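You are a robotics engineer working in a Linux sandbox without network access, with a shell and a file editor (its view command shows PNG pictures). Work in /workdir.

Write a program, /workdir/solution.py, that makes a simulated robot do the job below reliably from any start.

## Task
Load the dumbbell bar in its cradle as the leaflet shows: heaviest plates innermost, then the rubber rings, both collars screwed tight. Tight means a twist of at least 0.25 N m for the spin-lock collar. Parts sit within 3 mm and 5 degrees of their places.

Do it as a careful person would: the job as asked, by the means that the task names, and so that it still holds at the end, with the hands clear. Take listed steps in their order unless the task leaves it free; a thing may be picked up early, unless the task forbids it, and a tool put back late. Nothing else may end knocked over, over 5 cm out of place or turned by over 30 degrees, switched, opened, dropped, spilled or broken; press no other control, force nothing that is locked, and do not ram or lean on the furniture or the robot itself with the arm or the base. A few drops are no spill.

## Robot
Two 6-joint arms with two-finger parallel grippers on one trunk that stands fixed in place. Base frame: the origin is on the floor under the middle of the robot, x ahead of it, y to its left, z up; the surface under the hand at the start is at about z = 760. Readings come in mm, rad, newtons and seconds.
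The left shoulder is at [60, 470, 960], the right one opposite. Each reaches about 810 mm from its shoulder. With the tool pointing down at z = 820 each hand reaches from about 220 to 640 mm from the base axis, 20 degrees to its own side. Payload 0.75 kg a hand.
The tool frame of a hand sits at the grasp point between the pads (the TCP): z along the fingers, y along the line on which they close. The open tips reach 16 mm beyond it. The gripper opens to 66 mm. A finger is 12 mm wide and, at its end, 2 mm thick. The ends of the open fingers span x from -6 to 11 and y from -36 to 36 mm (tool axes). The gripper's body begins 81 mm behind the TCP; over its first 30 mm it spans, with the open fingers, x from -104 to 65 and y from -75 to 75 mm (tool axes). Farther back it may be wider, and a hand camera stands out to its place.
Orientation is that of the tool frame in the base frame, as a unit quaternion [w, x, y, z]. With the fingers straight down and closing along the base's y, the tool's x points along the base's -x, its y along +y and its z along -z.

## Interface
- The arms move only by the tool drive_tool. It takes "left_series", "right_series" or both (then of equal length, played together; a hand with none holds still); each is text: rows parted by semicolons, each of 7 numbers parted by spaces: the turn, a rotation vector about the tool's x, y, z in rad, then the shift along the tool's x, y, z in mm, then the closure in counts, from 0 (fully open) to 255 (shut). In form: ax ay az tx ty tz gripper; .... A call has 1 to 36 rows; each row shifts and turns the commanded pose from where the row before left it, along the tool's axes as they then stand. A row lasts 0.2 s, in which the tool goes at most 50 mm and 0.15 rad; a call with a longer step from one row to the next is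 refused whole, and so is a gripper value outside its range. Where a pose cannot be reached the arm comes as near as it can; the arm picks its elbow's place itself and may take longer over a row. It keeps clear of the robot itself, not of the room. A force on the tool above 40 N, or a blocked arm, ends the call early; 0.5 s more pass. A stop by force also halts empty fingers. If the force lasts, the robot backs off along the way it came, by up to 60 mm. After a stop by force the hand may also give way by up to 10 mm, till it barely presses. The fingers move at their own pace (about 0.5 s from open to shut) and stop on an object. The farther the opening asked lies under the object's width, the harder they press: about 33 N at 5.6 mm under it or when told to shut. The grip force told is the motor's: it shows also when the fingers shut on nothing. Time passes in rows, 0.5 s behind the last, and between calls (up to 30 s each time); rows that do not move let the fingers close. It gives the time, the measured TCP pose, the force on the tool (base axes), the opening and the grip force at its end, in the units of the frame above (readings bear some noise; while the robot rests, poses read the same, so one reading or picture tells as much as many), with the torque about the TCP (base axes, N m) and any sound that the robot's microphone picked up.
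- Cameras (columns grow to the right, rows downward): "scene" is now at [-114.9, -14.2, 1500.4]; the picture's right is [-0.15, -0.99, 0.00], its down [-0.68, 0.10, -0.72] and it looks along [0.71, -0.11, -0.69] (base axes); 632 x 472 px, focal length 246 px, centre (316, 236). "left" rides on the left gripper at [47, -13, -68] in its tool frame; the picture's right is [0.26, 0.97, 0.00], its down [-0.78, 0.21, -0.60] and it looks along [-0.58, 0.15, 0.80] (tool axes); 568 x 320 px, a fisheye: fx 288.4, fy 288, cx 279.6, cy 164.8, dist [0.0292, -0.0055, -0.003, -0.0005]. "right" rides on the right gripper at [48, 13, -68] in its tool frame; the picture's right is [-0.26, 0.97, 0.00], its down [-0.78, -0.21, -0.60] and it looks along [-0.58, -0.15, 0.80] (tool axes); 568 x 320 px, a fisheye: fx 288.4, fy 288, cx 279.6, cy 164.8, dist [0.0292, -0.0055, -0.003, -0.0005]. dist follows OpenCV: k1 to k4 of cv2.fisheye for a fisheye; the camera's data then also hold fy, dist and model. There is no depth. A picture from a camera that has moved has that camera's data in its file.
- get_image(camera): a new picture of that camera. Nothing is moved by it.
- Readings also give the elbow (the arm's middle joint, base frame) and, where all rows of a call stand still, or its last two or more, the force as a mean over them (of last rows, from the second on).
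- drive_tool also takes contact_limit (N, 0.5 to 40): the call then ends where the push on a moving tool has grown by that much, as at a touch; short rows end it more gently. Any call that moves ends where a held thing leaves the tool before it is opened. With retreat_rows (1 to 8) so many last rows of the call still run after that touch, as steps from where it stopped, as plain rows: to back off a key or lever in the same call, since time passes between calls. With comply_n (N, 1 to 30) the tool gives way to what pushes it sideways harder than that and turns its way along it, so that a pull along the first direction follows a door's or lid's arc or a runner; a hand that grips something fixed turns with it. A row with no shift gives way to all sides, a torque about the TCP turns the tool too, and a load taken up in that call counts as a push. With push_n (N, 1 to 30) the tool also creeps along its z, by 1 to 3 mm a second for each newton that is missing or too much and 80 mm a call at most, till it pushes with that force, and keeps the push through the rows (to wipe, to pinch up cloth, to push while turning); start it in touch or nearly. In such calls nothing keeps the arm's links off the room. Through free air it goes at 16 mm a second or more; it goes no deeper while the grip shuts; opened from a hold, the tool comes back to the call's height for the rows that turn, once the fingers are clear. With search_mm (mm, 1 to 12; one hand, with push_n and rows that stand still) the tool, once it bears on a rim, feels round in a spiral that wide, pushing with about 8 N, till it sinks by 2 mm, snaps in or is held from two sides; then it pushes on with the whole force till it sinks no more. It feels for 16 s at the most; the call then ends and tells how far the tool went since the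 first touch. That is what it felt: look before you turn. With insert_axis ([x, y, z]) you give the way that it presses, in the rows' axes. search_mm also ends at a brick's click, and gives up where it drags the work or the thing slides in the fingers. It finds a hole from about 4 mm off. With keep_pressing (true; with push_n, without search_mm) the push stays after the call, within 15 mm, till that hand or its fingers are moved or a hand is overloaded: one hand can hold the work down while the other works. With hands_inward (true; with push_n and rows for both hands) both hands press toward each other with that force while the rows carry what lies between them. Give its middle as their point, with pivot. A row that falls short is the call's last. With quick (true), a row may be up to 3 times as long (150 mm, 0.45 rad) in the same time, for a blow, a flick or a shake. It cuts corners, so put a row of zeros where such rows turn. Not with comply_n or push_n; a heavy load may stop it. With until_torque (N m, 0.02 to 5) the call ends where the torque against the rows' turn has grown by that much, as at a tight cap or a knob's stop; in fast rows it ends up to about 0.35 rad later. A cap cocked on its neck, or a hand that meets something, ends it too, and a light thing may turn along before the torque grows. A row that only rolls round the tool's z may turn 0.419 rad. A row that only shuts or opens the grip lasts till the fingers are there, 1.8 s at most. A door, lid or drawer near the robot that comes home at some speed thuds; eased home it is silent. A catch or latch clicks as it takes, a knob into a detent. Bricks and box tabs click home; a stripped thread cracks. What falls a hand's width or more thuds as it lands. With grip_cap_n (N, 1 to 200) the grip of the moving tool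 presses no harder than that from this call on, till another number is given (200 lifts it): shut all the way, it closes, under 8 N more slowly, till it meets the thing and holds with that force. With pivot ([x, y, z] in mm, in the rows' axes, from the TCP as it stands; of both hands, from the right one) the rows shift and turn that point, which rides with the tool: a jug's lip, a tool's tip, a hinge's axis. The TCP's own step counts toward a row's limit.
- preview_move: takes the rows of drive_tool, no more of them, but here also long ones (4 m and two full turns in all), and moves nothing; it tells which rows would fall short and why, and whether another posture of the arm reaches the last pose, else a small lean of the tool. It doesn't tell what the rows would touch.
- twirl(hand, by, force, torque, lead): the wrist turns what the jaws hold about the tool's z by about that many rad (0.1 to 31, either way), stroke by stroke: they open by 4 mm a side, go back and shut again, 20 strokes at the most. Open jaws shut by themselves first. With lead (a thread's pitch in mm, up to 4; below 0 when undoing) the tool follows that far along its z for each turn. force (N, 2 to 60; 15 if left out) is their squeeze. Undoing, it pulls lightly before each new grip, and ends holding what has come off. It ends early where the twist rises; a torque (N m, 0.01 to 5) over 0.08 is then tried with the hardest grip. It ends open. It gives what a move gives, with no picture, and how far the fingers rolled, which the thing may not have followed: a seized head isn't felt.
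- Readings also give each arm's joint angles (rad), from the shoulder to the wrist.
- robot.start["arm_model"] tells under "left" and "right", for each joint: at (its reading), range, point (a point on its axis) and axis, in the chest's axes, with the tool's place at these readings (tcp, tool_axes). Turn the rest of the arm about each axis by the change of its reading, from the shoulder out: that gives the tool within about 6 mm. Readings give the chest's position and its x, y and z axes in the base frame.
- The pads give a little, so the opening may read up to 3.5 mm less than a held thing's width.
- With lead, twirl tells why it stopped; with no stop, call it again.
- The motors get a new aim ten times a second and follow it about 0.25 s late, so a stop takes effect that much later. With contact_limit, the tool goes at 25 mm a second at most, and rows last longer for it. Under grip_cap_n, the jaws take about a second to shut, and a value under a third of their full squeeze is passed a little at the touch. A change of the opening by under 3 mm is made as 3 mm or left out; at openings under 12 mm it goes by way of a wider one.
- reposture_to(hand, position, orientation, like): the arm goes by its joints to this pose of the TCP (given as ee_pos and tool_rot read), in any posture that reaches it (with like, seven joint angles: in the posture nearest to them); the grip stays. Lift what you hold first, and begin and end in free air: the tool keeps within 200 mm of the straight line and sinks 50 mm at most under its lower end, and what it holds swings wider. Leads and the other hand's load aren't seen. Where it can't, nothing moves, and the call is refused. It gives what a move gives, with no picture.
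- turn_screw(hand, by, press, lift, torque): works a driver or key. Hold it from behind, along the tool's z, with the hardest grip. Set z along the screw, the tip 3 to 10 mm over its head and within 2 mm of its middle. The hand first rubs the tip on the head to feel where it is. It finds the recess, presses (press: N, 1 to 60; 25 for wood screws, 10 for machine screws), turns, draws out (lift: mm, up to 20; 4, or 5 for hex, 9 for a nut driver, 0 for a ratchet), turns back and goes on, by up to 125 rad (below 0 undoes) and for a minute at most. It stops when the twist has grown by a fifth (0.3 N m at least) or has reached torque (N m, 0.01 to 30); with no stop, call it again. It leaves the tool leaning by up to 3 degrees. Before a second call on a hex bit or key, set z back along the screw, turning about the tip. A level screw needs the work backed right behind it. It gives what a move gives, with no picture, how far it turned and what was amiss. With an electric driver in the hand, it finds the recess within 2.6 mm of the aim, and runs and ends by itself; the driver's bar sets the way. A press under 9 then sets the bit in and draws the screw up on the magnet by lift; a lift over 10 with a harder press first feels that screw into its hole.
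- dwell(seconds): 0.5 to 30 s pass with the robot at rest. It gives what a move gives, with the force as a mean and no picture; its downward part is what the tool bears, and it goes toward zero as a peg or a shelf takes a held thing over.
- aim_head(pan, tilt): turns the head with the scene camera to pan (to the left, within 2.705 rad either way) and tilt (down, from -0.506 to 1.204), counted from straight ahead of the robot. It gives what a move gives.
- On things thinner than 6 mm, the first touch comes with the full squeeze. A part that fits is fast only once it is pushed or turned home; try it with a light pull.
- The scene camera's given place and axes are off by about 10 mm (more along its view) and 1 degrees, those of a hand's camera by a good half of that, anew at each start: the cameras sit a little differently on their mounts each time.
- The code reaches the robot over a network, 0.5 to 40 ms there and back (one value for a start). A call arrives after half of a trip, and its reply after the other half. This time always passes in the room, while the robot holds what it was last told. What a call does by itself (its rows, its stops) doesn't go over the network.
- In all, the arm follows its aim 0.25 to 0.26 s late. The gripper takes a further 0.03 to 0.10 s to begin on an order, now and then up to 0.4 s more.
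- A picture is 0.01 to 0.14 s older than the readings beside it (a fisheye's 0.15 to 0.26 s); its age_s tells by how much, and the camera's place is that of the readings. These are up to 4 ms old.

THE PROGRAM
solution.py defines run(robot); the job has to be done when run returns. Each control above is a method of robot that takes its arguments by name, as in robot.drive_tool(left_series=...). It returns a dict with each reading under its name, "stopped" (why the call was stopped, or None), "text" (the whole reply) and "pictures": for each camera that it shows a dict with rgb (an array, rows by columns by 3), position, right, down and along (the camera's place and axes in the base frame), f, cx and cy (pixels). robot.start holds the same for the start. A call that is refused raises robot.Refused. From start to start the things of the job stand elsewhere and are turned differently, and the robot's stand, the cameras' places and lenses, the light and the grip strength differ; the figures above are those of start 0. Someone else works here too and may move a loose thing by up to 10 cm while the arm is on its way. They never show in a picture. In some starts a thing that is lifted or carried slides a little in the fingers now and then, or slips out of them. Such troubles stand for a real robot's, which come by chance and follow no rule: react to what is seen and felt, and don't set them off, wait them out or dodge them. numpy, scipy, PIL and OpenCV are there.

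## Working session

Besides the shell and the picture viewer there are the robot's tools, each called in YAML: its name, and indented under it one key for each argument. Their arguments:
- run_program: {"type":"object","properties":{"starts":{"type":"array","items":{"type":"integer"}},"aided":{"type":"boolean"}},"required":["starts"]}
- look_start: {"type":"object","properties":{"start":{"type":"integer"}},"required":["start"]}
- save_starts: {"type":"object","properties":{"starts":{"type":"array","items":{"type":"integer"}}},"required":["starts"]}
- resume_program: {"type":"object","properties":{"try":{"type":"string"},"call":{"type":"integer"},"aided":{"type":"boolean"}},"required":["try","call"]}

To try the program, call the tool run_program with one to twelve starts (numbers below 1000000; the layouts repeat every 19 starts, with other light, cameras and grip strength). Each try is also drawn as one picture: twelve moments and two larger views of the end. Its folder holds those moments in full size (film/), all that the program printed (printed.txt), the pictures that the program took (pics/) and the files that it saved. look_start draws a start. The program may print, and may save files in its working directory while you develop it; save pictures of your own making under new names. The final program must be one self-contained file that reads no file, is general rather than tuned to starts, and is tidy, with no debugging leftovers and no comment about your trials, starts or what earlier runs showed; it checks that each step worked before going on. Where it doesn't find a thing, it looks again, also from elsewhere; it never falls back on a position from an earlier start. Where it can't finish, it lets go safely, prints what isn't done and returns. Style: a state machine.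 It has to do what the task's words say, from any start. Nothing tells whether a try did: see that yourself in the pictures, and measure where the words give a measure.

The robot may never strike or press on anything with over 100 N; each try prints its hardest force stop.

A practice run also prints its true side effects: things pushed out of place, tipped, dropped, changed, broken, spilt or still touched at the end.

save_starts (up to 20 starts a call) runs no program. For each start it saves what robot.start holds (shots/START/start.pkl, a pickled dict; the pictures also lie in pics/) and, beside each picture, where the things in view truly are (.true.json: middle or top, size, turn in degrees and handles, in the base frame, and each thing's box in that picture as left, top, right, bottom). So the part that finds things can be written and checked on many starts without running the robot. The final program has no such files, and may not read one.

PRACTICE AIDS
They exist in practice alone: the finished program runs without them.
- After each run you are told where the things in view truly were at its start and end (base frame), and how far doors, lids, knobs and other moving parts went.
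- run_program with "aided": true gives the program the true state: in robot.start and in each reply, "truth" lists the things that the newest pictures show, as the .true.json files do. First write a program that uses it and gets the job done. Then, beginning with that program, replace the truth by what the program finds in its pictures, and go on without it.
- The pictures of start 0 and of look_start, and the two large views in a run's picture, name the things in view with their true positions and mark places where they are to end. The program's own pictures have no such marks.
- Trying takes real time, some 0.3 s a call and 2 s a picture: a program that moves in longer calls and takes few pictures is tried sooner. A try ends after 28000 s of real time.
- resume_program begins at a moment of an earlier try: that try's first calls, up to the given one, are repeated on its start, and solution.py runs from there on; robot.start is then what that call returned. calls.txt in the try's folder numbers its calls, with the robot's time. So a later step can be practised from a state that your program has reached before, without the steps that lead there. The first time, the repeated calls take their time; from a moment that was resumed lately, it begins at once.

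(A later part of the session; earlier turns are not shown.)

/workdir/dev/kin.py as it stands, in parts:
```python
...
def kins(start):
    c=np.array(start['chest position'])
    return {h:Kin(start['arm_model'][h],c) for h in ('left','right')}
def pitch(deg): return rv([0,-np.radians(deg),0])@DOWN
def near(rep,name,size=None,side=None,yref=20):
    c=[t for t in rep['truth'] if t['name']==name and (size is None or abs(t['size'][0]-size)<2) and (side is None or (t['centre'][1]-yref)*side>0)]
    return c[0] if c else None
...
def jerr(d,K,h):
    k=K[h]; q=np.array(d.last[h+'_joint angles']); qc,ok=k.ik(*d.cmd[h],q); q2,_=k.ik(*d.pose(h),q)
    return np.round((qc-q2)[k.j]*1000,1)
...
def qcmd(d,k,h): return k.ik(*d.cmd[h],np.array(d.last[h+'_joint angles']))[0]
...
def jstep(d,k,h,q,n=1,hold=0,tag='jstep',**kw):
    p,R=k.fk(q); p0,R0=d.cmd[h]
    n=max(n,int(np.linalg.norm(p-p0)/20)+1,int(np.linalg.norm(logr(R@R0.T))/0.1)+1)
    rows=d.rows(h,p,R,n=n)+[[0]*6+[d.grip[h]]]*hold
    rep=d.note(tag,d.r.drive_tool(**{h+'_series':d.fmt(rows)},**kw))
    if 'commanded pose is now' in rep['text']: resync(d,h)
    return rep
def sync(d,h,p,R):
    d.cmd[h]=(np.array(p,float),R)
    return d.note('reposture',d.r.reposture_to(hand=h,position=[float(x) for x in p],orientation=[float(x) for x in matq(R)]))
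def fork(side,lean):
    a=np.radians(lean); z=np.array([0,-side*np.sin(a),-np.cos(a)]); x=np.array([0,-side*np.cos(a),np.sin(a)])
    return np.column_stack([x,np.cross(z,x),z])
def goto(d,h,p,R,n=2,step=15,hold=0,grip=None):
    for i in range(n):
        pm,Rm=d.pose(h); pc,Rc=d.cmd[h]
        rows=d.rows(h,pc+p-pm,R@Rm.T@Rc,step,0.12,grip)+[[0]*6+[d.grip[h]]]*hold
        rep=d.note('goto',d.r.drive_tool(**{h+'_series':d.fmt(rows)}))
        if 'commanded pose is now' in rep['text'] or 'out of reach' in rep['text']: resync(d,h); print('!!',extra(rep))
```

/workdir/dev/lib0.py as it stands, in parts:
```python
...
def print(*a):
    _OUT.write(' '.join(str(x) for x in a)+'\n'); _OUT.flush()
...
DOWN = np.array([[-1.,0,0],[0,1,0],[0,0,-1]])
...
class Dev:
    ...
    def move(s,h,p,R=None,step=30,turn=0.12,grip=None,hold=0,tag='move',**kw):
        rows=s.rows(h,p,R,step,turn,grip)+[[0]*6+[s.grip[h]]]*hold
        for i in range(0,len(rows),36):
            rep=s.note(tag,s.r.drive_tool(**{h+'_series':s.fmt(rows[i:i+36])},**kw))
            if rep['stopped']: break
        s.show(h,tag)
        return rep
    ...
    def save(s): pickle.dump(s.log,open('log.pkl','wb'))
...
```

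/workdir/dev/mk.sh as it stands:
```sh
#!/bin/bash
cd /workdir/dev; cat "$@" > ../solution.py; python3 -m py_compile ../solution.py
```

View /workdir/view/a.png

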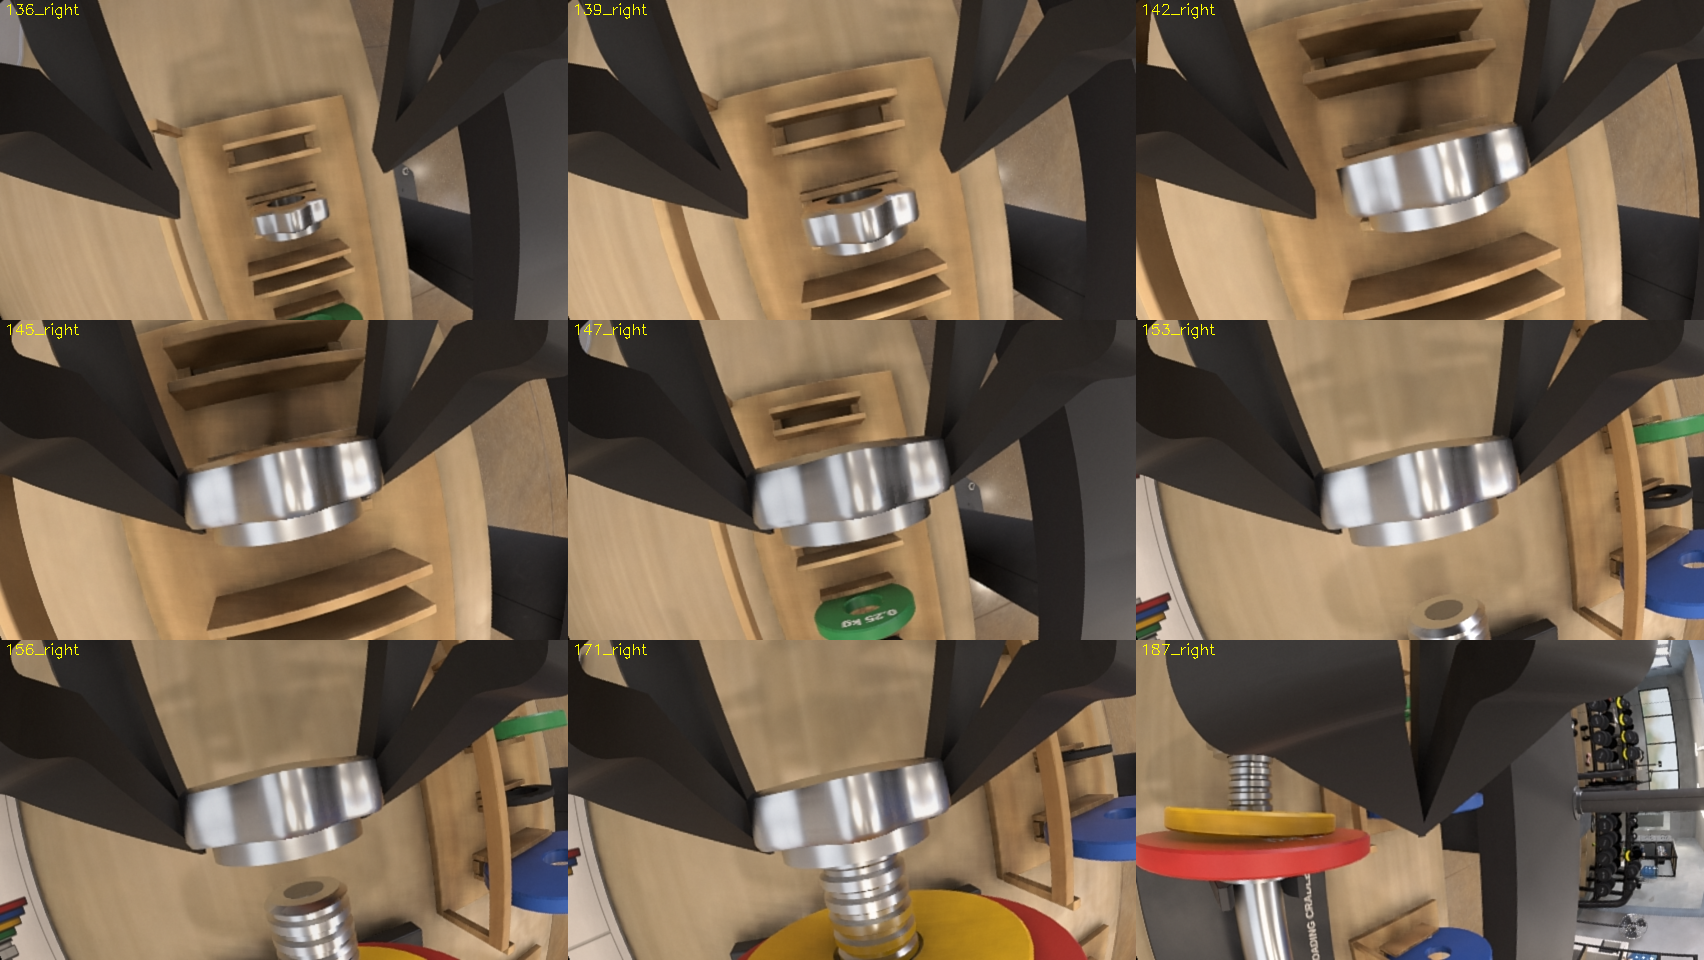

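```bash
cd /workdir/dev
cat > e8.py <<'EOF'
def run(robot):
    d=Dev(robot); h='right'; K=kins(robot.start); k=K[h]
    try:
      for D,dz in ((128,44),):
        R=pitch(45)
        C=np.array(near(robot.start,'change plate',D,-1,170)['centre'])
        sync(d,h,[330,-250,1050],pitch(30))
        d.move(h,C+[-30,0,130],R,hold=2,grip=110)
        goto(d,h,C+[-10,0,dz],R,n=1,step=12)
        d.move(h,d.cmd[h][0],R,grip=255,hold=4)
        d.move(h,d.cmd[h][0]+[8,4,130],R,step=15,hold=3); print(jerr(d,K,h))
        for P in ([400,-100,990],[465,-120,985],[465,-60,975],[465,-20,960]):
            d.move(h,P,R,step=10,hold=2); print('e',jerr(d,K,h),'q',d.last[h+'_joint angles'])
            q=qcmd(d,k,h); q0=q.copy()
            for i in range(7):
                q[1]-=0.015; r=jstep(d,k,h,q,hold=2); print('  up',jerr(d,K,h),d.last[h+'_joint angles'][1],d.last[h+'_mean force'] if h+'_mean force' in d.last else '',r['stopped'] or '')
                if r['stopped'] or d.last[h+'_joint angles'][1]<q0[1]-0.02: break
            if not r['stopped']: jstep(d,k,h,q0,hold=2)
    finally: d.save()
EOF
./mk.sh lib0.py kin.py e8.py
```

```text
(no output)
```

run_program:
  starts: [11]
  aided: true

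```text
start 11: the program ran to its end; ended at 54 s after 38 calls; force stops 0; side effects: db red right is still touched; db red right does not stay where it was left; picture: runs/010_start11/film.png
truly, at the start (base frame, mm): change plate middle [305.0, 485.0, 815.0], turned 88.0 degrees; change plate middle [305.0, 393.0, 833.0], turned 87.0 degrees; rubber ring middle [305.0, 347.0, 794.0], turned 88.0 degrees; change plate middle [305.0, 301.0, 803.0], turned 88.0 degrees; change plate middle [305.0, 255.0, 825.0], turned 88.0 degrees; change plate middle [305.0, 85.0, 825.0], turned 172.0 degrees; rubber ring middle [305.0, 39.0, 794.0], turned 172.0 degrees; change plate middle [305.0, -7.0, 803.0], turned 172.0 degrees; change plate middle [305.0, -53.0, 833.0], turned 170.0 degrees; change plate middle [305.0, -145.0, 815.0], turned 172.0 degrees; spin-lock collar middle [305.0, 439.0, 796.0], turned -89.0 degrees; spin-lock collar middle [305.0, -99.0, 796.0], turned -91.0 degrees; teal t-shirt middle [348.0, -535.0, 790.0], its own corners (two of the hem, then the upper outer ends) [[271.0, -515.0, 762.0], [337.0, -564.0, 765.0], [336.0, -621.0, 761.0], [293.0, -446.0, 761.0]], the middle of its top edge [447.0, -560.0, 769.0], 18% lying open; table box right latch middle [593.0, -573.0, 879.0], turned to 148.0 degrees (shut 0.0, open 150.0); storage box middle [590.0, -400.0, 840.0], turned -89.0 degrees; table box left latch middle [587.0, -227.0, 879.0], turned to 148.0 degrees (shut 0.0, open 150.0)
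truly, at the end (base frame, mm): change plate middle [305.0, 485.0, 815.0], turned 88.0 degrees; change plate middle [305.0, 393.0, 833.0], turned 87.0 degrees; rubber ring middle [305.0, 347.0, 794.0], turned 88.0 degrees; change plate middle [305.0, 301.0, 803.0], turned 88.0 degrees; change plate middle [305.0, 255.0, 825.0], turned 88.0 degrees; change plate middle [304.0, 81.0, 826.0], turned -179.0 degrees; rubber ring middle [305.0, 34.0, 794.0], turned -179.0 degrees; change plate middle [305.0, -11.0, 804.0], turned -180.0 degrees; change plate middle [471.0, -31.0, 886.0], turned -64.0 degrees; change plate middle [305.0, -149.0, 816.0], turned 0.0 degrees; spin-lock collar middle [305.0, 439.0, 796.0], turned -89.0 degrees; spin-lock collar middle [305.0, -103.0, 796.0], turned -91.0 degrees; dumbbell bar middle [475.0, 170.0, 850.0], turned -90.0 degrees; plate holder middle [308.0, -35.0, 797.0], turned -90.0 degrees; table box left latch middle [587.0, -227.0, 879.0], turned to 148.0 degrees (shut 0.0, open 150.0); loading cradle middle [475.0, 170.0, 812.0], turned -90.0 degrees
truly, parts that move: table box right latch turns from 0 (shut) to 150 (open) degrees: 148 at the start, 148 to 148 on the way, 148 at the end; table box left latch turns from 0 (shut) to 150 (open) degrees: 148 at the start, 148 to 148 on the way, 148 at the end
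```

```bash
cd /workdir/runs/010*; sed 's/\.0,/,/g; s/\.0]/]/g' out.txt | cut -c1-150
```

```text
move           t=4.3 r p=[272.6 -57.3 956.3] dp=[-2.4 -4.3 -6.7] dr=[-1.02  0.44  0.07] F=[0, -7, -0.8] M=[0.14, 0.1, 0.14] w=37.9 gf=0.1 stop=None
move           t=7.7 r p=[294.5 -48.4 881.7] dp=[-2.9  0.3 -2. ] dr=[ 1.09  0.18 -0.54] F=[0, -3.5, 1.5] M=[0.49, -0.03, 0.12] w=10.4 gf=28.2 stop=Non
move           t=10.6 r p=[299.9 -48.1 978. ] dp=[ -5.5  -3.4 -35.7] dr=[-3.81  2.14 -0.09] F=[1, 1.5, -14.8] M=[0.17, 0.01, 0.15] w=9.9 gf=28.4 stop=
[ -3.7 -49.3 -31.6 -19.5   5.8  -5.1]
move           t=13.9 r p=[ 396.7 -102.5  958.9] dp=[ -3.3  -2.5 -31.1] dr=[-2.52  2.91 -0.8 ] F=[3.9, 9.7, -10.7] M=[-0.09, 0.15, -0.18] w=9.9 gf=27.
e [  2.  -51.   -9.7 -26.5  -3.1   0.1] q [1.075, 0.321, 0, 1.656, -0.819, 0.986, 1.478]
  up [  2.  -57.2 -11.8 -22.6  -3.5   0.5] 0.312 [5.14, 9.96, -11.76] 
  up [  2.2 -54.2 -13.3 -22.2  -2.3   1.4] 0.295 [5.39, 10.45, -11.53] 
  up [  1.9 -55.6 -14.9 -20.9   1.4  -1.1] 0.281 [5.26, 9.88, -11.07] 
  up [  2.9 -53.3 -16.9 -20.    3.6   4. ] 0.265 [5.12, 10.27, -11.17] 
  up [  5.  -54.1 -16.8 -20.7   5.1   0.1] 0.251 [4.64, 9.24, -11.62] 
move           t=23.1 r p=[ 458.6 -128.2  962. ] dp=[ -6.4  -8.2 -23. ] dr=[-1.8   2.55 -0.75] F=[-5.1, -8.6, -9.2] M=[-0.13, 0.02, -0.1] w=9.9 gf=27.
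e [  2.7 -15.2 -36.7 -16.8  -2.8  -3.5] q [0.922, 0.349, 0, 1.606, -0.799, 0.888, 1.349]
  up [  3.5 -30.1 -30.4 -19.8  -1.5  -1.6] 0.349 [-2.21, -3.05, -10.52] 
  up [  3.5 -45.3 -27.7 -23.9  -2.6  -0.2] 0.349 [-1.68, -2.31, -12.92] 
  up [  2.9 -59.7 -24.9 -24.   -3.2   0.6] 0.349 [2.9, 3.47, -13.75] 
  up [  3.  -57.  -26.2 -17.3  -1.8  -2.8] 0.332 [3.36, 3.89, -14.04] 
  up [  3.6 -58.5 -25.4 -22.4  -2.8   1.5] 0.318 [2.63, 3.6, -14.61] 
  up [  2.  -59.8 -24.  -19.7  -4.3  -0.5] 0.304 [2.74, 4.3, -13.69] 
move           t=33.5 r p=[460.1 -64.4 950.2] dp=[ -4.9  -4.4 -24.8] dr=[-1.61  2.44 -0.3 ] F=[-6, -10.2, -10.8] M=[0.08, -0.03, 0.14] w=9.9 gf=28.0 s
e [  1.7 -22.6 -27.6 -20.2   4.2  -0.8] q [0.998, 0.529, 0, 1.351, -0.775, 0.984, 1.346]
  up [  0.6 -38.3 -23.5 -23.6   0.2   6.7] 0.529 [-4.02, -5.71, -11.64] 
  up [  1.4 -52.3 -21.8 -22.6  -1.8   0. ] 0.529 [0.5, 0.74, -12.25] 
  up [  0.5 -67.2 -18.2 -22.7   1.   -0.6] 0.529 [4.28, 6.16, -13.56] 
  up [  0.3 -82.5 -16.4 -23.   -1.4   2.9] 0.527 [6.67, 9.63, -16.08] 
  up [  0.8 -95.2 -19.  -20.9   0.   -2.6] 0.527 [9.27, 14.5, -16.49] 
  up [   1.1 -108.6  -20.9  -19.3    3.4   -2.2] 0.527 [12.85, 20.06, -18.5] 
  up [   0.7 -124.3  -18.6  -21.7   -0.4    0.5] 0.525 [16.27, 25.47, -19.37] 
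move           t=44.7 r p=[460.4 -25.8 934. ] dp=[ -4.6  -5.8 -26. ] dr=[-1.76  2.29 -0.23] F=[-6.1, -11.8, -10.2] M=[0.07, -0.04, 0.14] w=9.9 gf=27.8
e [  2.7 -19.  -36.5 -16.4   8.4  -4.4] q [1.038, 0.667, 0, 1.169, -0.763, 1.044, 1.337]
  up [  2.2 -35.9 -22.7 -16.3   1.2   4. ] 0.667 [-5.28, -9.25, -11.16] 
  up [  2.8 -50.4 -18.2 -21.4  -2.6  -0.7] 0.667 [0.6, 0.54, -11.27] 
  up [  2.9 -65.5 -16.3 -22.1  -3.9   0.7] 0.667 [1.71, 2.61, -13.16] 
  up [  2.3 -80.2 -14.4 -23.   -5.1   3.9] 0.665 [6.79, 11.98, -14.33] 
  up [  2.3 -94.  -15.3 -23.5  -4.    8.1] 0.665 [7.2, 13.43, -16.31] 
  up [   2.5 -107.8  -16.4  -24.1   -2.1    7.9] 0.665 [12.47, 21.41, -17.19] 
  up [   2.2 -122.7  -14.9  -23.8   -6.7    5.5] 0.663 [11.97, 20.4, -19.72] 
```

```bash
cd /workdir; ls; ls dev runs; cat dev/lib0.py dev/kin.py
```

```text
__pycache__
dev
layouts.txt
pics
runs
shots
solution.py
start0
view
dev:
e1.py
e2.py
e3.py
e4.py
e5.py
e6.py
e7.py
e8.py
kin.py
lg.py
lib0.py
mk.sh
out.txt
sheet.py

runs:
002_start1
003_start0
004_start0
005_start0
006_start0
007_start0
008_start0
009_start0
010_start11
import numpy as np, pickle, time
import cv2
from scipy.spatial.transform import Rotation as Rot
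np.set_printoptions(precision=2, suppress=True, linewidth=200)

_OUT=open('out.txt','w')
def print(*a):
    _OUT.write(' '.join(str(x) for x in a)+'\n'); _OUT.flush()
def qmat(q): return Rot.from_quat([q[1],q[2],q[3],q[0]]).as_matrix()
def matq(R):
    x,y,z,w = Rot.from_matrix(R).as_quat(); return [w,x,y,z]
def rv(v): return Rot.from_rotvec(v).as_matrix()
def logr(R): return Rot.from_matrix(R).as_rotvec()
DOWN = np.array([[-1.,0,0],[0,1,0],[0,0,-1]])
def frame(z, y):
    z=np.array(z,float); z/=np.linalg.norm(z); y=np.array(y,float); y-=z*(y@z); y/=np.linalg.norm(y)
    return np.column_stack([np.cross(y,z),y,z])
class Dev:
    def __init__(s, robot):
        s.r=robot; s.last=robot.start; s.log=[]
        s.cmd={h:s.pose(h) for h in ('left','right')}
        s.grip={h:0 if s.last[h+'_grip_width']>60 else 255 for h in ('left','right')}
    def pose(s,h): return np.array(s.last[h+'_ee_pos'],float), qmat(s.last[h+'_tool_rot'])
    def note(s,tag,rep):
        if 'left_ee_pos' in rep: s.last=rep
        s.log.append((tag,rep,{h:(s.cmd[h][0].copy(),s.cmd[h][1].copy()) for h in s.cmd}))
        return rep
    def show(s,h,tag=''):
        p,R=s.pose(h); L=s.last
        print(f"{tag:14s} t={L['time_s']:.1f} {h[0]} p={p} dp={p-s.cmd[h][0]} dr={np.degrees(logr(R@s.cmd[h][1].T))} F={L[h+'_ft_force']} M={L[h+'_moment']} w={L[h+'_grip_width']} gf={L[h+'_gripper_force']} stop={L['stopped']}")
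    def rows(s,h,p,R,step=30,turn=0.12,grip=None,n=None):
        p0,R0=s.cmd[h]; p=np.array(p,float); R=R0 if R is None else R
        w=logr(R0.T@R)
        n=n or max(1,int(np.ceil(max(np.linalg.norm(p-p0)/step,np.linalg.norm(w)/turn))))
        if grip is not None: s.grip[h]=grip
        out=[]
        for i in range(n):
            Ri=R0@rv(w*i/n)
            out.append([*(w/n),*(Ri.T@(p-p0)/n),s.grip[h]])
        s.cmd[h]=(p,R)
        return out
    @staticmethod
    def fmt(rows): return '; '.join(' '.join(f'{v:.5f}' for v in r[:6])+f' {int(r[6])}' for r in rows)
    def move(s,h,p,R=None,step=30,turn=0.12,grip=None,hold=0,tag='move',**kw):
        rows=s.rows(h,p,R,step,turn,grip)+[[0]*6+[s.grip[h]]]*hold
        for i in range(0,len(rows),36):
            rep=s.note(tag,s.r.drive_tool(**{h+'_series':s.fmt(rows[i:i+36])},**kw))
            if rep['stopped']: break
        s.show(h,tag)
        return rep
    def pic(s,cam,tag=''):
        rep=s.r.get_image(camera=cam); s.note('pic '+tag,rep); return rep
    def save(s): pickle.dump(s.log,open('log.pkl','wb'))
def truth(rep,name): return [t for t in rep['truth'] if t['name']==name]
class Kin:
    def __init__(s, model, chest):
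        s.q0=np.array(model['at']); s.rng=np.array(model['range']); s.pt=np.array(model['point'])+chest
        s.ax=np.array(model['axis']); s.tcp=np.array(model['tcp'])+chest
        s.R0=Rot.from_matrix(np.array(model['tool_axes']).T).as_matrix()
        s.j=[i for i in range(len(s.q0)) if np.linalg.norm(s.ax[i])>0.5]
        for i in s.j: s.ax[i]/=np.linalg.norm(s.ax[i])
    def fk(s,q,jac=False):
        R=np.eye(3); t=np.zeros(3); A=[]; P=[]
        for i in s.j:
            A.append(R@s.ax[i]); P.append(R@s.pt[i]+t)
            Ri=rv(s.ax[i]*(q[i]-s.q0[i])); t=R@(s.pt[i]-Ri@s.pt[i])+t; R=R@Ri
        p=R@s.tcp+t; R=R@s.R0
        if not jac: return p,R
        A=np.array(A); P=np.array(P)
        return p,R,np.vstack([np.cross(A,p-P).T,A.T]),P
    def ik(s,p,R,q):
        q=np.array(q,float)
        for _ in range(60):
            pc,Rc,J,_=s.fk(q,True)
            e=np.r_[(p-pc)/200,logr(R@Rc.T)]; J[:3]/=200
            if np.linalg.norm(e)<1e-4: return q,True
            d=J.T@np.linalg.solve(J@J.T+1e-4*np.eye(6),e)
            q[s.j]+=d*min(1,0.3/np.abs(d).max()); q=np.clip(q,s.rng[:,0],s.rng[:,1])
        return q,False
def kins(start):
    c=np.array(start['chest position'])
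    return {h:Kin(start['arm_model'][h],c) for h in ('left','right')}
def pitch(deg): return rv([0,-np.radians(deg),0])@DOWN
def near(rep,name,size=None,side=None,yref=20):
    c=[t for t in rep['truth'] if t['name']==name and (size is None or abs(t['size'][0]-size)<2) and (side is None or (t['centre'][1]-yref)*side>0)]
    return c[0] if c else None
def tr(rep,*a,**k):
    t=near(rep,*a,**k); return None if t is None else (t['centre'],t['yaw'],t['tilt'])
def resync(d,h): d.cmd[h]=d.pose(h)
def path_rows(d,h,poses,grip=None):
    out=[]
    for p,R in poses: out+=d.rows(h,p,R,n=1,grip=grip)
    return out
def play(d,h,poses,tag='play',hold=0,**kw):
    rows=path_rows(d,h,poses)+[[0]*6+[d.grip[h]]]*hold
    return d.note(tag,d.r.drive_tool(**{h+'_series':d.fmt(rows)},**kw))
def jerr(d,K,h):
    k=K[h]; q=np.array(d.last[h+'_joint angles']); qc,ok=k.ik(*d.cmd[h],q); q2,_=k.ik(*d.pose(h),q)
    return np.round((qc-q2)[k.j]*1000,1)
def nudge(d,h,dp,dw=(0,0,0),step=30,hold=0,grip=None,tag='nudge',show=False,**kw):
    p,R=d.cmd[h]
    rows=d.rows(h,p+dp,rv(dw)@R,step,0.12,grip)+[[0]*6+[d.grip[h]]]*hold
    rep=d.note(tag,d.r.drive_tool(**{h+'_series':d.fmt(rows)},**kw))
    if show: d.show(h,tag)
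    return rep
def pt(d,h,loc):
    p,R=d.pose(h); return p+R@loc
def extra(rep):
    return [l for l in rep['text'].split('\n') if not l.startswith(('left_','right_','chest','head','time_s','left joints','right joints'))]
KP=np.array([60,200,230,50,100,30.])
def qcmd(d,k,h): return k.ik(*d.cmd[h],np.array(d.last[h+'_joint angles']))[0]
def qmeas(d,k,h): return k.ik(*d.pose(h),np.array(d.last[h+'_joint angles']))[0]
def preload(k,q,loc,F):
    p,R,J,_=k.fk(q,True); J[:3]/=1000
    dq=np.zeros(7); dq[k.j]=J.T@np.r_[F,np.cross(R@loc/1000,F)]/KP
    return dq
def jstep(d,k,h,q,n=1,hold=0,tag='jstep',**kw):
    p,R=k.fk(q); p0,R0=d.cmd[h]
    n=max(n,int(np.linalg.norm(p-p0)/20)+1,int(np.linalg.norm(logr(R@R0.T))/0.1)+1)
    rows=d.rows(h,p,R,n=n)+[[0]*6+[d.grip[h]]]*hold
    rep=d.note(tag,d.r.drive_tool(**{h+'_series':d.fmt(rows)},**kw))
    if 'commanded pose is now' in rep['text']: resync(d,h)
    return rep
def sync(d,h,p,R):
    d.cmd[h]=(np.array(p,float),R)
    return d.note('reposture',d.r.reposture_to(hand=h,position=[float(x) for x in p],orientation=[float(x) for x in matq(R)]))
def fork(side,lean):
    a=np.radians(lean); z=np.array([0,-side*np.sin(a),-np.cos(a)]); x=np.array([0,-side*np.cos(a),np.sin(a)])
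    return np.column_stack([x,np.cross(z,x),z])
def goto(d,h,p,R,n=2,step=15,hold=0,grip=None):
    for i in range(n):
        pm,Rm=d.pose(h); pc,Rc=d.cmd[h]
        rows=d.rows(h,pc+p-pm,R@Rm.T@Rc,step,0.12,grip)+[[0]*6+[d.grip[h]]]*hold
        rep=d.note('goto',d.r.drive_tool(**{h+'_series':d.fmt(rows)}))
        if 'commanded pose is now' in rep['text'] or 'out of reach' in rep['text']: resync(d,h); print('!!',extra(rep))
```

```bash
cd /workdir; cat dev/e6.py dev/e7.py dev/sheet.py dev/lg.py; cat shots/0/pics/000_scene.true.json | head -c 5000
```

```text
def run(robot):
    d=Dev(robot); h='right'; K=kins(robot.start); k=K[h]
    col=lambda: tr(d.last,'spin-lock collar',None,-1)
    try:
        sync(d,h,[330,-280,1020],pitch(20))
        for i in range(3):
            d.move(h,[330,-200,1020],rv([0,0,0.3])@pitch(20),step=40,turn=.149); d.move(h,[410,-200,1020],rv([0.3,0,0])@pitch(20),step=40,turn=.149);d.move(h,[330,-280,1020],pitch(20),step=40,turn=.149)
        sync(d,h,[330,-280,1020],pitch(20)); d.show(h,'sync')
        # take the yellow and red plates out of the way, onto the bar
        for D,dz,yend in ((128,44,-52),(93,32,-92)):
            R=pitch(35)
            C=np.array(near(robot.start,'change plate',D,-1)['centre'])
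            d.move(h,C+[-30,0,130],R,hold=2,grip=110); d.pic(h)
            goto(d,h,C+[-8,0,dz],R,n=1,step=12); d.pic(h)
            d.move(h,d.cmd[h][0],R,grip=255,hold=4)
            d.move(h,d.cmd[h][0]+[8,4,130],R,step=15,hold=3); d.pic(h)
            d.move(h,[517,-200,980],R); d.pic('scene')
            d.move(h,[517,-175,870+dz],R,step=10)
            nudge(d,h,[0,0,0],logr(R@d.pose(h)[1].T))
            T=np.array([525.,0,850.5]); locs=[]
            for y in (-165,-157,-150,-144,-139,-135):
                p,Rm=d.pose(h); locs.append(Rm.T@(np.array(tr(d.last,'change plate',D,-1)[0])-p)); loc=np.mean(locs,0)
                T[1]=y; nudge(d,h,T-pt(d,h,loc),step=5)
                if y in (-157,-144): d.pic(h)
            print('=== loc',loc,'err',pt(d,h,loc)-T)
            eq=qcmd(d,k,h)-qmeas(d,k,h); R0=d.pose(h)[1]; print('eq',eq*1000); f=2
            for i in range(25):
                y0=pt(d,h,loc)[1]; T[1]=max(y0,-133)
                q,_=k.ik(T-R0@loc,R0,d.last[h+'_joint angles'])
                jstep(d,k,h,q+eq+preload(k,q,loc,np.array([0,f,0.])))
                print('   f',f,pt(d,h,loc),tr(d.last,'change plate',D,-1),tr(d.last,'dumbbell bar'),tr(d.last,'loading cradle')[0],d.last['stopped'] or '')
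                if pt(d,h,loc)[1]<y0+3: f+=1
                if pt(d,h,loc)[1]>yend or f>7: break
            d.pic(h)
            q=qmeas(d,k,h); jstep(d,k,h,q+eq*0.5)
            nudge(d,h,[0,0,0],grip=200,hold=4,show=True); print('released',tr(d.last,'change plate',D,-1),tr(d.last,'dumbbell bar')); d.pic(h)
            nudge(d,h,-70*R[:,2],step=12,show=True); print('left',tr(d.last,'change plate',D,-1),tr(d.last,'dumbbell bar')); d.pic(h)
            d.move(h,[450,-200,1000],R)
        Rf=fork(-1,50)
        d.move(h,[525,-160,960],Rf,grip=115); d.pic(h)
        goto(d,h,np.array([525,-150,862.]),Rf); d.pic(h)
        for y in range(-130,-75,8):
            goto(d,h,np.array([525,y,860.]),Rf,n=1,step=4); d.show(h,'fork'); print(tr(d.last,'change plate',93,-1),tr(d.last,'dumbbell bar'),tr(d.last,'loading cradle')[0])
        d.pic(h)
        goto(d,h,np.array([525,-160,900.]),Rf,n=1); d.pic(h)
        d.move(h,[450,-250,1000],Rf,grip=0); d.pic(h)
        print(col())
    finally: d.save()
def run(robot):
    d=Dev(robot); h='right'; K=kins(pickle.load(open('/workdir/shots/0/start.pkl','rb'))) if 'arm_model' not in robot.start else kins(robot.start); k=K[h]
    def col():
        t=near(d.last,'spin-lock collar',None,-1); return t['centre'],t['yaw'],t['tilt'],t['foot_top_z']
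    bar=lambda: tr(d.last,'dumbbell bar')
    try:
        Rf=fork(-1,35)
        C=np.array(col()[0])
        sync(d,h,C+[0,-50,110],Rf); d.pic(h)
        goto(d,h,C+[0,-30,50],Rf); d.pic(h)
        goto(d,h,C+[0,-14,18],Rf,n=1); goto(d,h,C+[0,-4,2],Rf,n=1); d.show(h,'at'); d.pic(h)
        nudge(d,h,[0,0,0],grip=255,hold=4,show=True); print(col()); d.pic(h)
        nudge(d,h,[0,0,120],step=10,show=True); print(col()); d.pic(h)
        d.move(h,[525,-200,920],Rf); d.pic('scene')
        goto(d,h,np.array([525,-185,870]),Rf,n=1)
        T=np.array([524.5,0,850.]); locs=[]
        for y in (-170,-162,-155,-149,-144,-140):
            p,Rm=d.pose(h); locs.append(Rm.T@(np.array(col()[0])-p)); loc=np.mean(locs,0)
            T[1]=y; nudge(d,h,T-pt(d,h,loc),step=5)
            if y in (-162,-149): d.pic(h)
        print('=== loc',loc,'err',pt(d,h,loc)-T,col())
        eq=qcmd(d,k,h)-qmeas(d,k,h); R0=d.pose(h)[1]; print('eq',eq*1000); f=2
        for i in range(12):
            y0=pt(d,h,loc)[1]; T[1]=max(y0,-138)
            q,_=k.ik(T-R0@loc,R0,d.last[h+'_joint angles'])
            jstep(d,k,h,q+eq+preload(k,q,loc,np.array([0,f,0.])))
            print('   f',f,pt(d,h,loc),col(),bar(),extra(d.last))
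            if pt(d,h,loc)[1]<y0+2: f+=1
            if f>6: break
        d.pic(h)
        for ang in (-10,-20,-30,-40,-30,-20,-10,0,10,20,30,40,50):
            T[1]=pt(d,h,loc)[1]; R1=rv([0,np.radians(ang),0])@R0
            q,ok=k.ik(T-R1@loc,R1,d.last[h+'_joint angles'])
            jstep(d,k,h,q+eq+preload(k,q,loc,np.array([0,5,0.])),n=3)
            print('   a',ang,ok,pt(d,h,loc),col(),bar(),d.last[h+'_moment'],extra(d.last))
        d.pic(h)
    finally: d.save()
#!/usr/bin/env python3
"""sheet.py RUN_DIR cam cols scale [first last] -> view/a.png"""
import sys,glob,cv2,numpy as np,os
run,cam,cols,sc=sys.argv[1],sys.argv[2],int(sys.argv[3]),float(sys.argv[4])
run=glob.glob(f'/workdir/runs/{run}*')[0]
f=sorted(x for c in cam.split(',') for x in glob.glob(f'{run}/pics/*_{c}.png'))
if len(sys.argv)>5:
    if ',' in sys.argv[5] or len(sys.argv)==6: sel=[int(a) for a in sys.argv[5].split(',')]; f=[x for x in f if int(os.path.basename(x).split('_')[0]) in sel]
    else: f=f[int(sys.argv[5]):int(sys.argv[6])]
ims=[]
for x in f:
    im=cv2.imread(x)
    if 'scene' not in x: im=im[::-1,::-1].copy()
    else: im=im[80:400,32:600].copy()
    im=cv2.resize(im,None,fx=sc,fy=sc,interpolation=cv2.INTER_CUBIC if sc>1 else cv2.INTER_AREA)
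    cv2.putText(im,os.path.basename(x)[:-4],(4,14),0,0.5,(0,255,255),1); ims.append(im)
while len(ims)%cols: ims.append(np.zeros_like(ims[0]))
cv2.imwrite('/workdir/view/a.png',np.vstack([np.hstack(ims[i:i+cols]) for i in range(0,len(ims),cols)]))
print(len(f))
#!/usr/bin/env python3
"""lg.py RUN hand first last"""
import sys,glob,pickle,numpy as np
from scipy.spatial.transform import Rotation as Rot
np.set_printoptions(precision=1,suppress=True,linewidth=200)
L=pickle.load(open(glob.glob(f'/workdir/runs/{sys.argv[1]}*')[0]+'/log.pkl','rb')); h=sys.argv[2]
for i,(tag,r,c) in list(enumerate(L))[int(sys.argv[3]):int(sys.argv[4])]:
    if h+'_ee_pos' not in r: continue
    q=r[h+'_tool_rot']; R=Rot.from_quat(q[1:]+q[:1]).as_matrix(); p=np.array(r[h+'_ee_pos'])
    ex=[l for l in r['text'].split('\n') if not l.startswith(('left_','right_','chest','head','time_s','left joints','right joints'))]
    print(i+1,tag,p,'dp',p-c[h][0],'y',np.degrees(R[:,1])[[0,2]],'F',r[h+'_ft_force'],'M',r[h+'_moment'],r[h+'_grip_width'],r['stopped'] or '',*ex)
{"time_s": 0.0, "things": [{"name": "change plate", "centre": [348.0, 327.0, 815.0], "size": [93.0, 93.0, 10.0], "yaw": 88.0, "tilt": 90, "foot_top_z": [769.0, 862.0], "box": [182, 280, 198, 311]}, {"name": "change plate", "centre": [348.0, 235.0, 833.0], "size": [128.0, 128.0, 10.0], "yaw": 87.0, "tilt": 90, "foot_top_z": [769.0, 897.0], "box": [210, 268, 226, 310]}, {"name": "rubber ring", "centre": [349.0, 189.0, 794.0], "size": [49.0, 49.0, 5.0], "yaw": 88.0, "tilt": 90, "foot_top_z": [769.0, 818.0], "box": [234, 286, 239, 302]}, {"name": "change plate", "centre": [349.0, 143.0, 803.0], "size": [68.0, 68.0, 10.0], "yaw": 88.0, "tilt": 90, "foot_top_z": [769.0, 837.0], "box": [247, 280, 254, 301]}, {"name": "change plate", "centre": [349.0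, 97.0, 825.0], "size": [113.0, 113.0, 10.0], "yaw": 87.0, "tilt": 90, "foot_top_z": [769.0, 882.0], "box": [259, 267, 267, 303]}, {"name": "change plate", "centre": [355.0, -65.0, 825.0], "size": [113.0, 113.0, 10.0], "yaw": 172.0, "tilt": 90, "foot_top_z": [769.0, 882.0], "box": [310, 261, 317, 296]}, {"name": "rubber ring", "centre": [355.0, -111.0, 794.0], "size": [49.0, 49.0, 5.0], "yaw": 172.0, "tilt": 90, "foot_top_z": [769.0, 818.0], "box": [325, 274, 329, 289]}, {"name": "change plate", "centre": [355.0, -157.0, 803.0], "size": [68.0, 68.0, 10.0], "yaw": 172.0, "tilt": 90, "foot_top_z": [769.0, 837.0], "box": [337, 269, 344, 289]}, {"name": "change plate", "centre": [355.0, -203.0, 833.0], "size": [128.0, 128.0, 10.0], "yaw": 170.0, "tilt": 90, "foot_top_z": [769.0, 897.0], "box": [348, 252, 362, 292]}, {"name": "change plate", "centre": [355.0, -295.0, 815.0], "size": [93.0, 93.0, 10.0], "yaw": 172.0, "tilt": 90, "foot_top_z": [769.0, 862.0], "box": [374, 258, 387, 286]}, {"name": "spin-lock collar", "centre": [348.0, 281.0, 796.0], "size": [55.0, 51.0, 20.0], "yaw": -89.0, "tilt": 90, "foot_top_z": [769.0, 824.0], "box": [202, 288, 212, 306]}, {"name": "spin-lock collar", "centre": [355.0, -249.0, 796.0], "size": [55.0, 51.0, 20.0], "yaw": -91.0, "tilt": 90, "foot_top_z": [769.0, 824.0], "box": [362, 269, 371, 285]}, {"name": "plate holder", "centre": [358.0, -180.0, 797.0], "size": [290.0, 141.0, 75.0], "yaw": -90.0, "tilt": 0, "foot_top_z": [760.0, 835.0], "box": [302, 252, 392, 307]}, {"name": "dumbbell bar", "centre": [525.0, 20.0, 850.0], "size": [296.0, 43.0, 43.0], "yaw": -90.0, "tilt": 0, "foot_top_z": [828.0, 871.0], "box": [243, 231, 325, 247]}, {"name": "plate holder", "centre": [352.0, 212.0, 797.0], "size": [290.0, 141.0, 75.0], "yaw": -90.0, "tilt":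 0, "foot_top_z": [760.0, 835.0], "box": [181, 265, 276, 324]}, {"name": "loading cradle", "centre": [525.0, 20.0, 812.0], "size": [132.0, 160.0, 104.0], "yaw": -90.0, "tilt": 0, "foot_top_z": [760.0, 864.0], "box": [266, 230, 305, 272]}]}
```

View /workdir/start0/pics/000_scene.png

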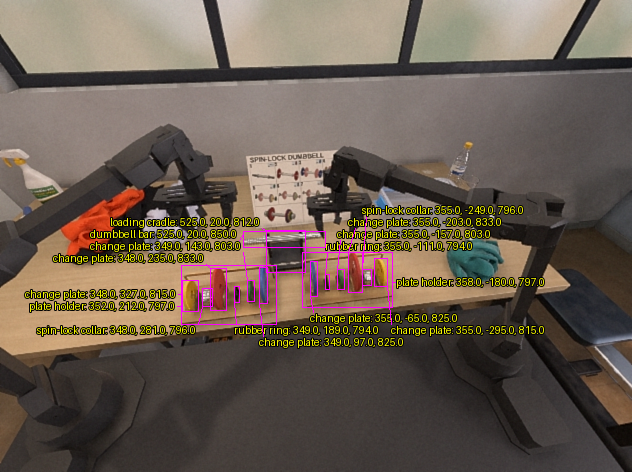

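```bash
cd /workdir; python dev/sheet.py 008 right 3 1.0 0 12; cp view/a.png view/b.png; python dev/sheet.py 008 right 3 1.0 12 24; cp view/a.png view/c.png; python dev/sheet.py 009 right 3 1.0 0 12
```

```text
12
10
10
```

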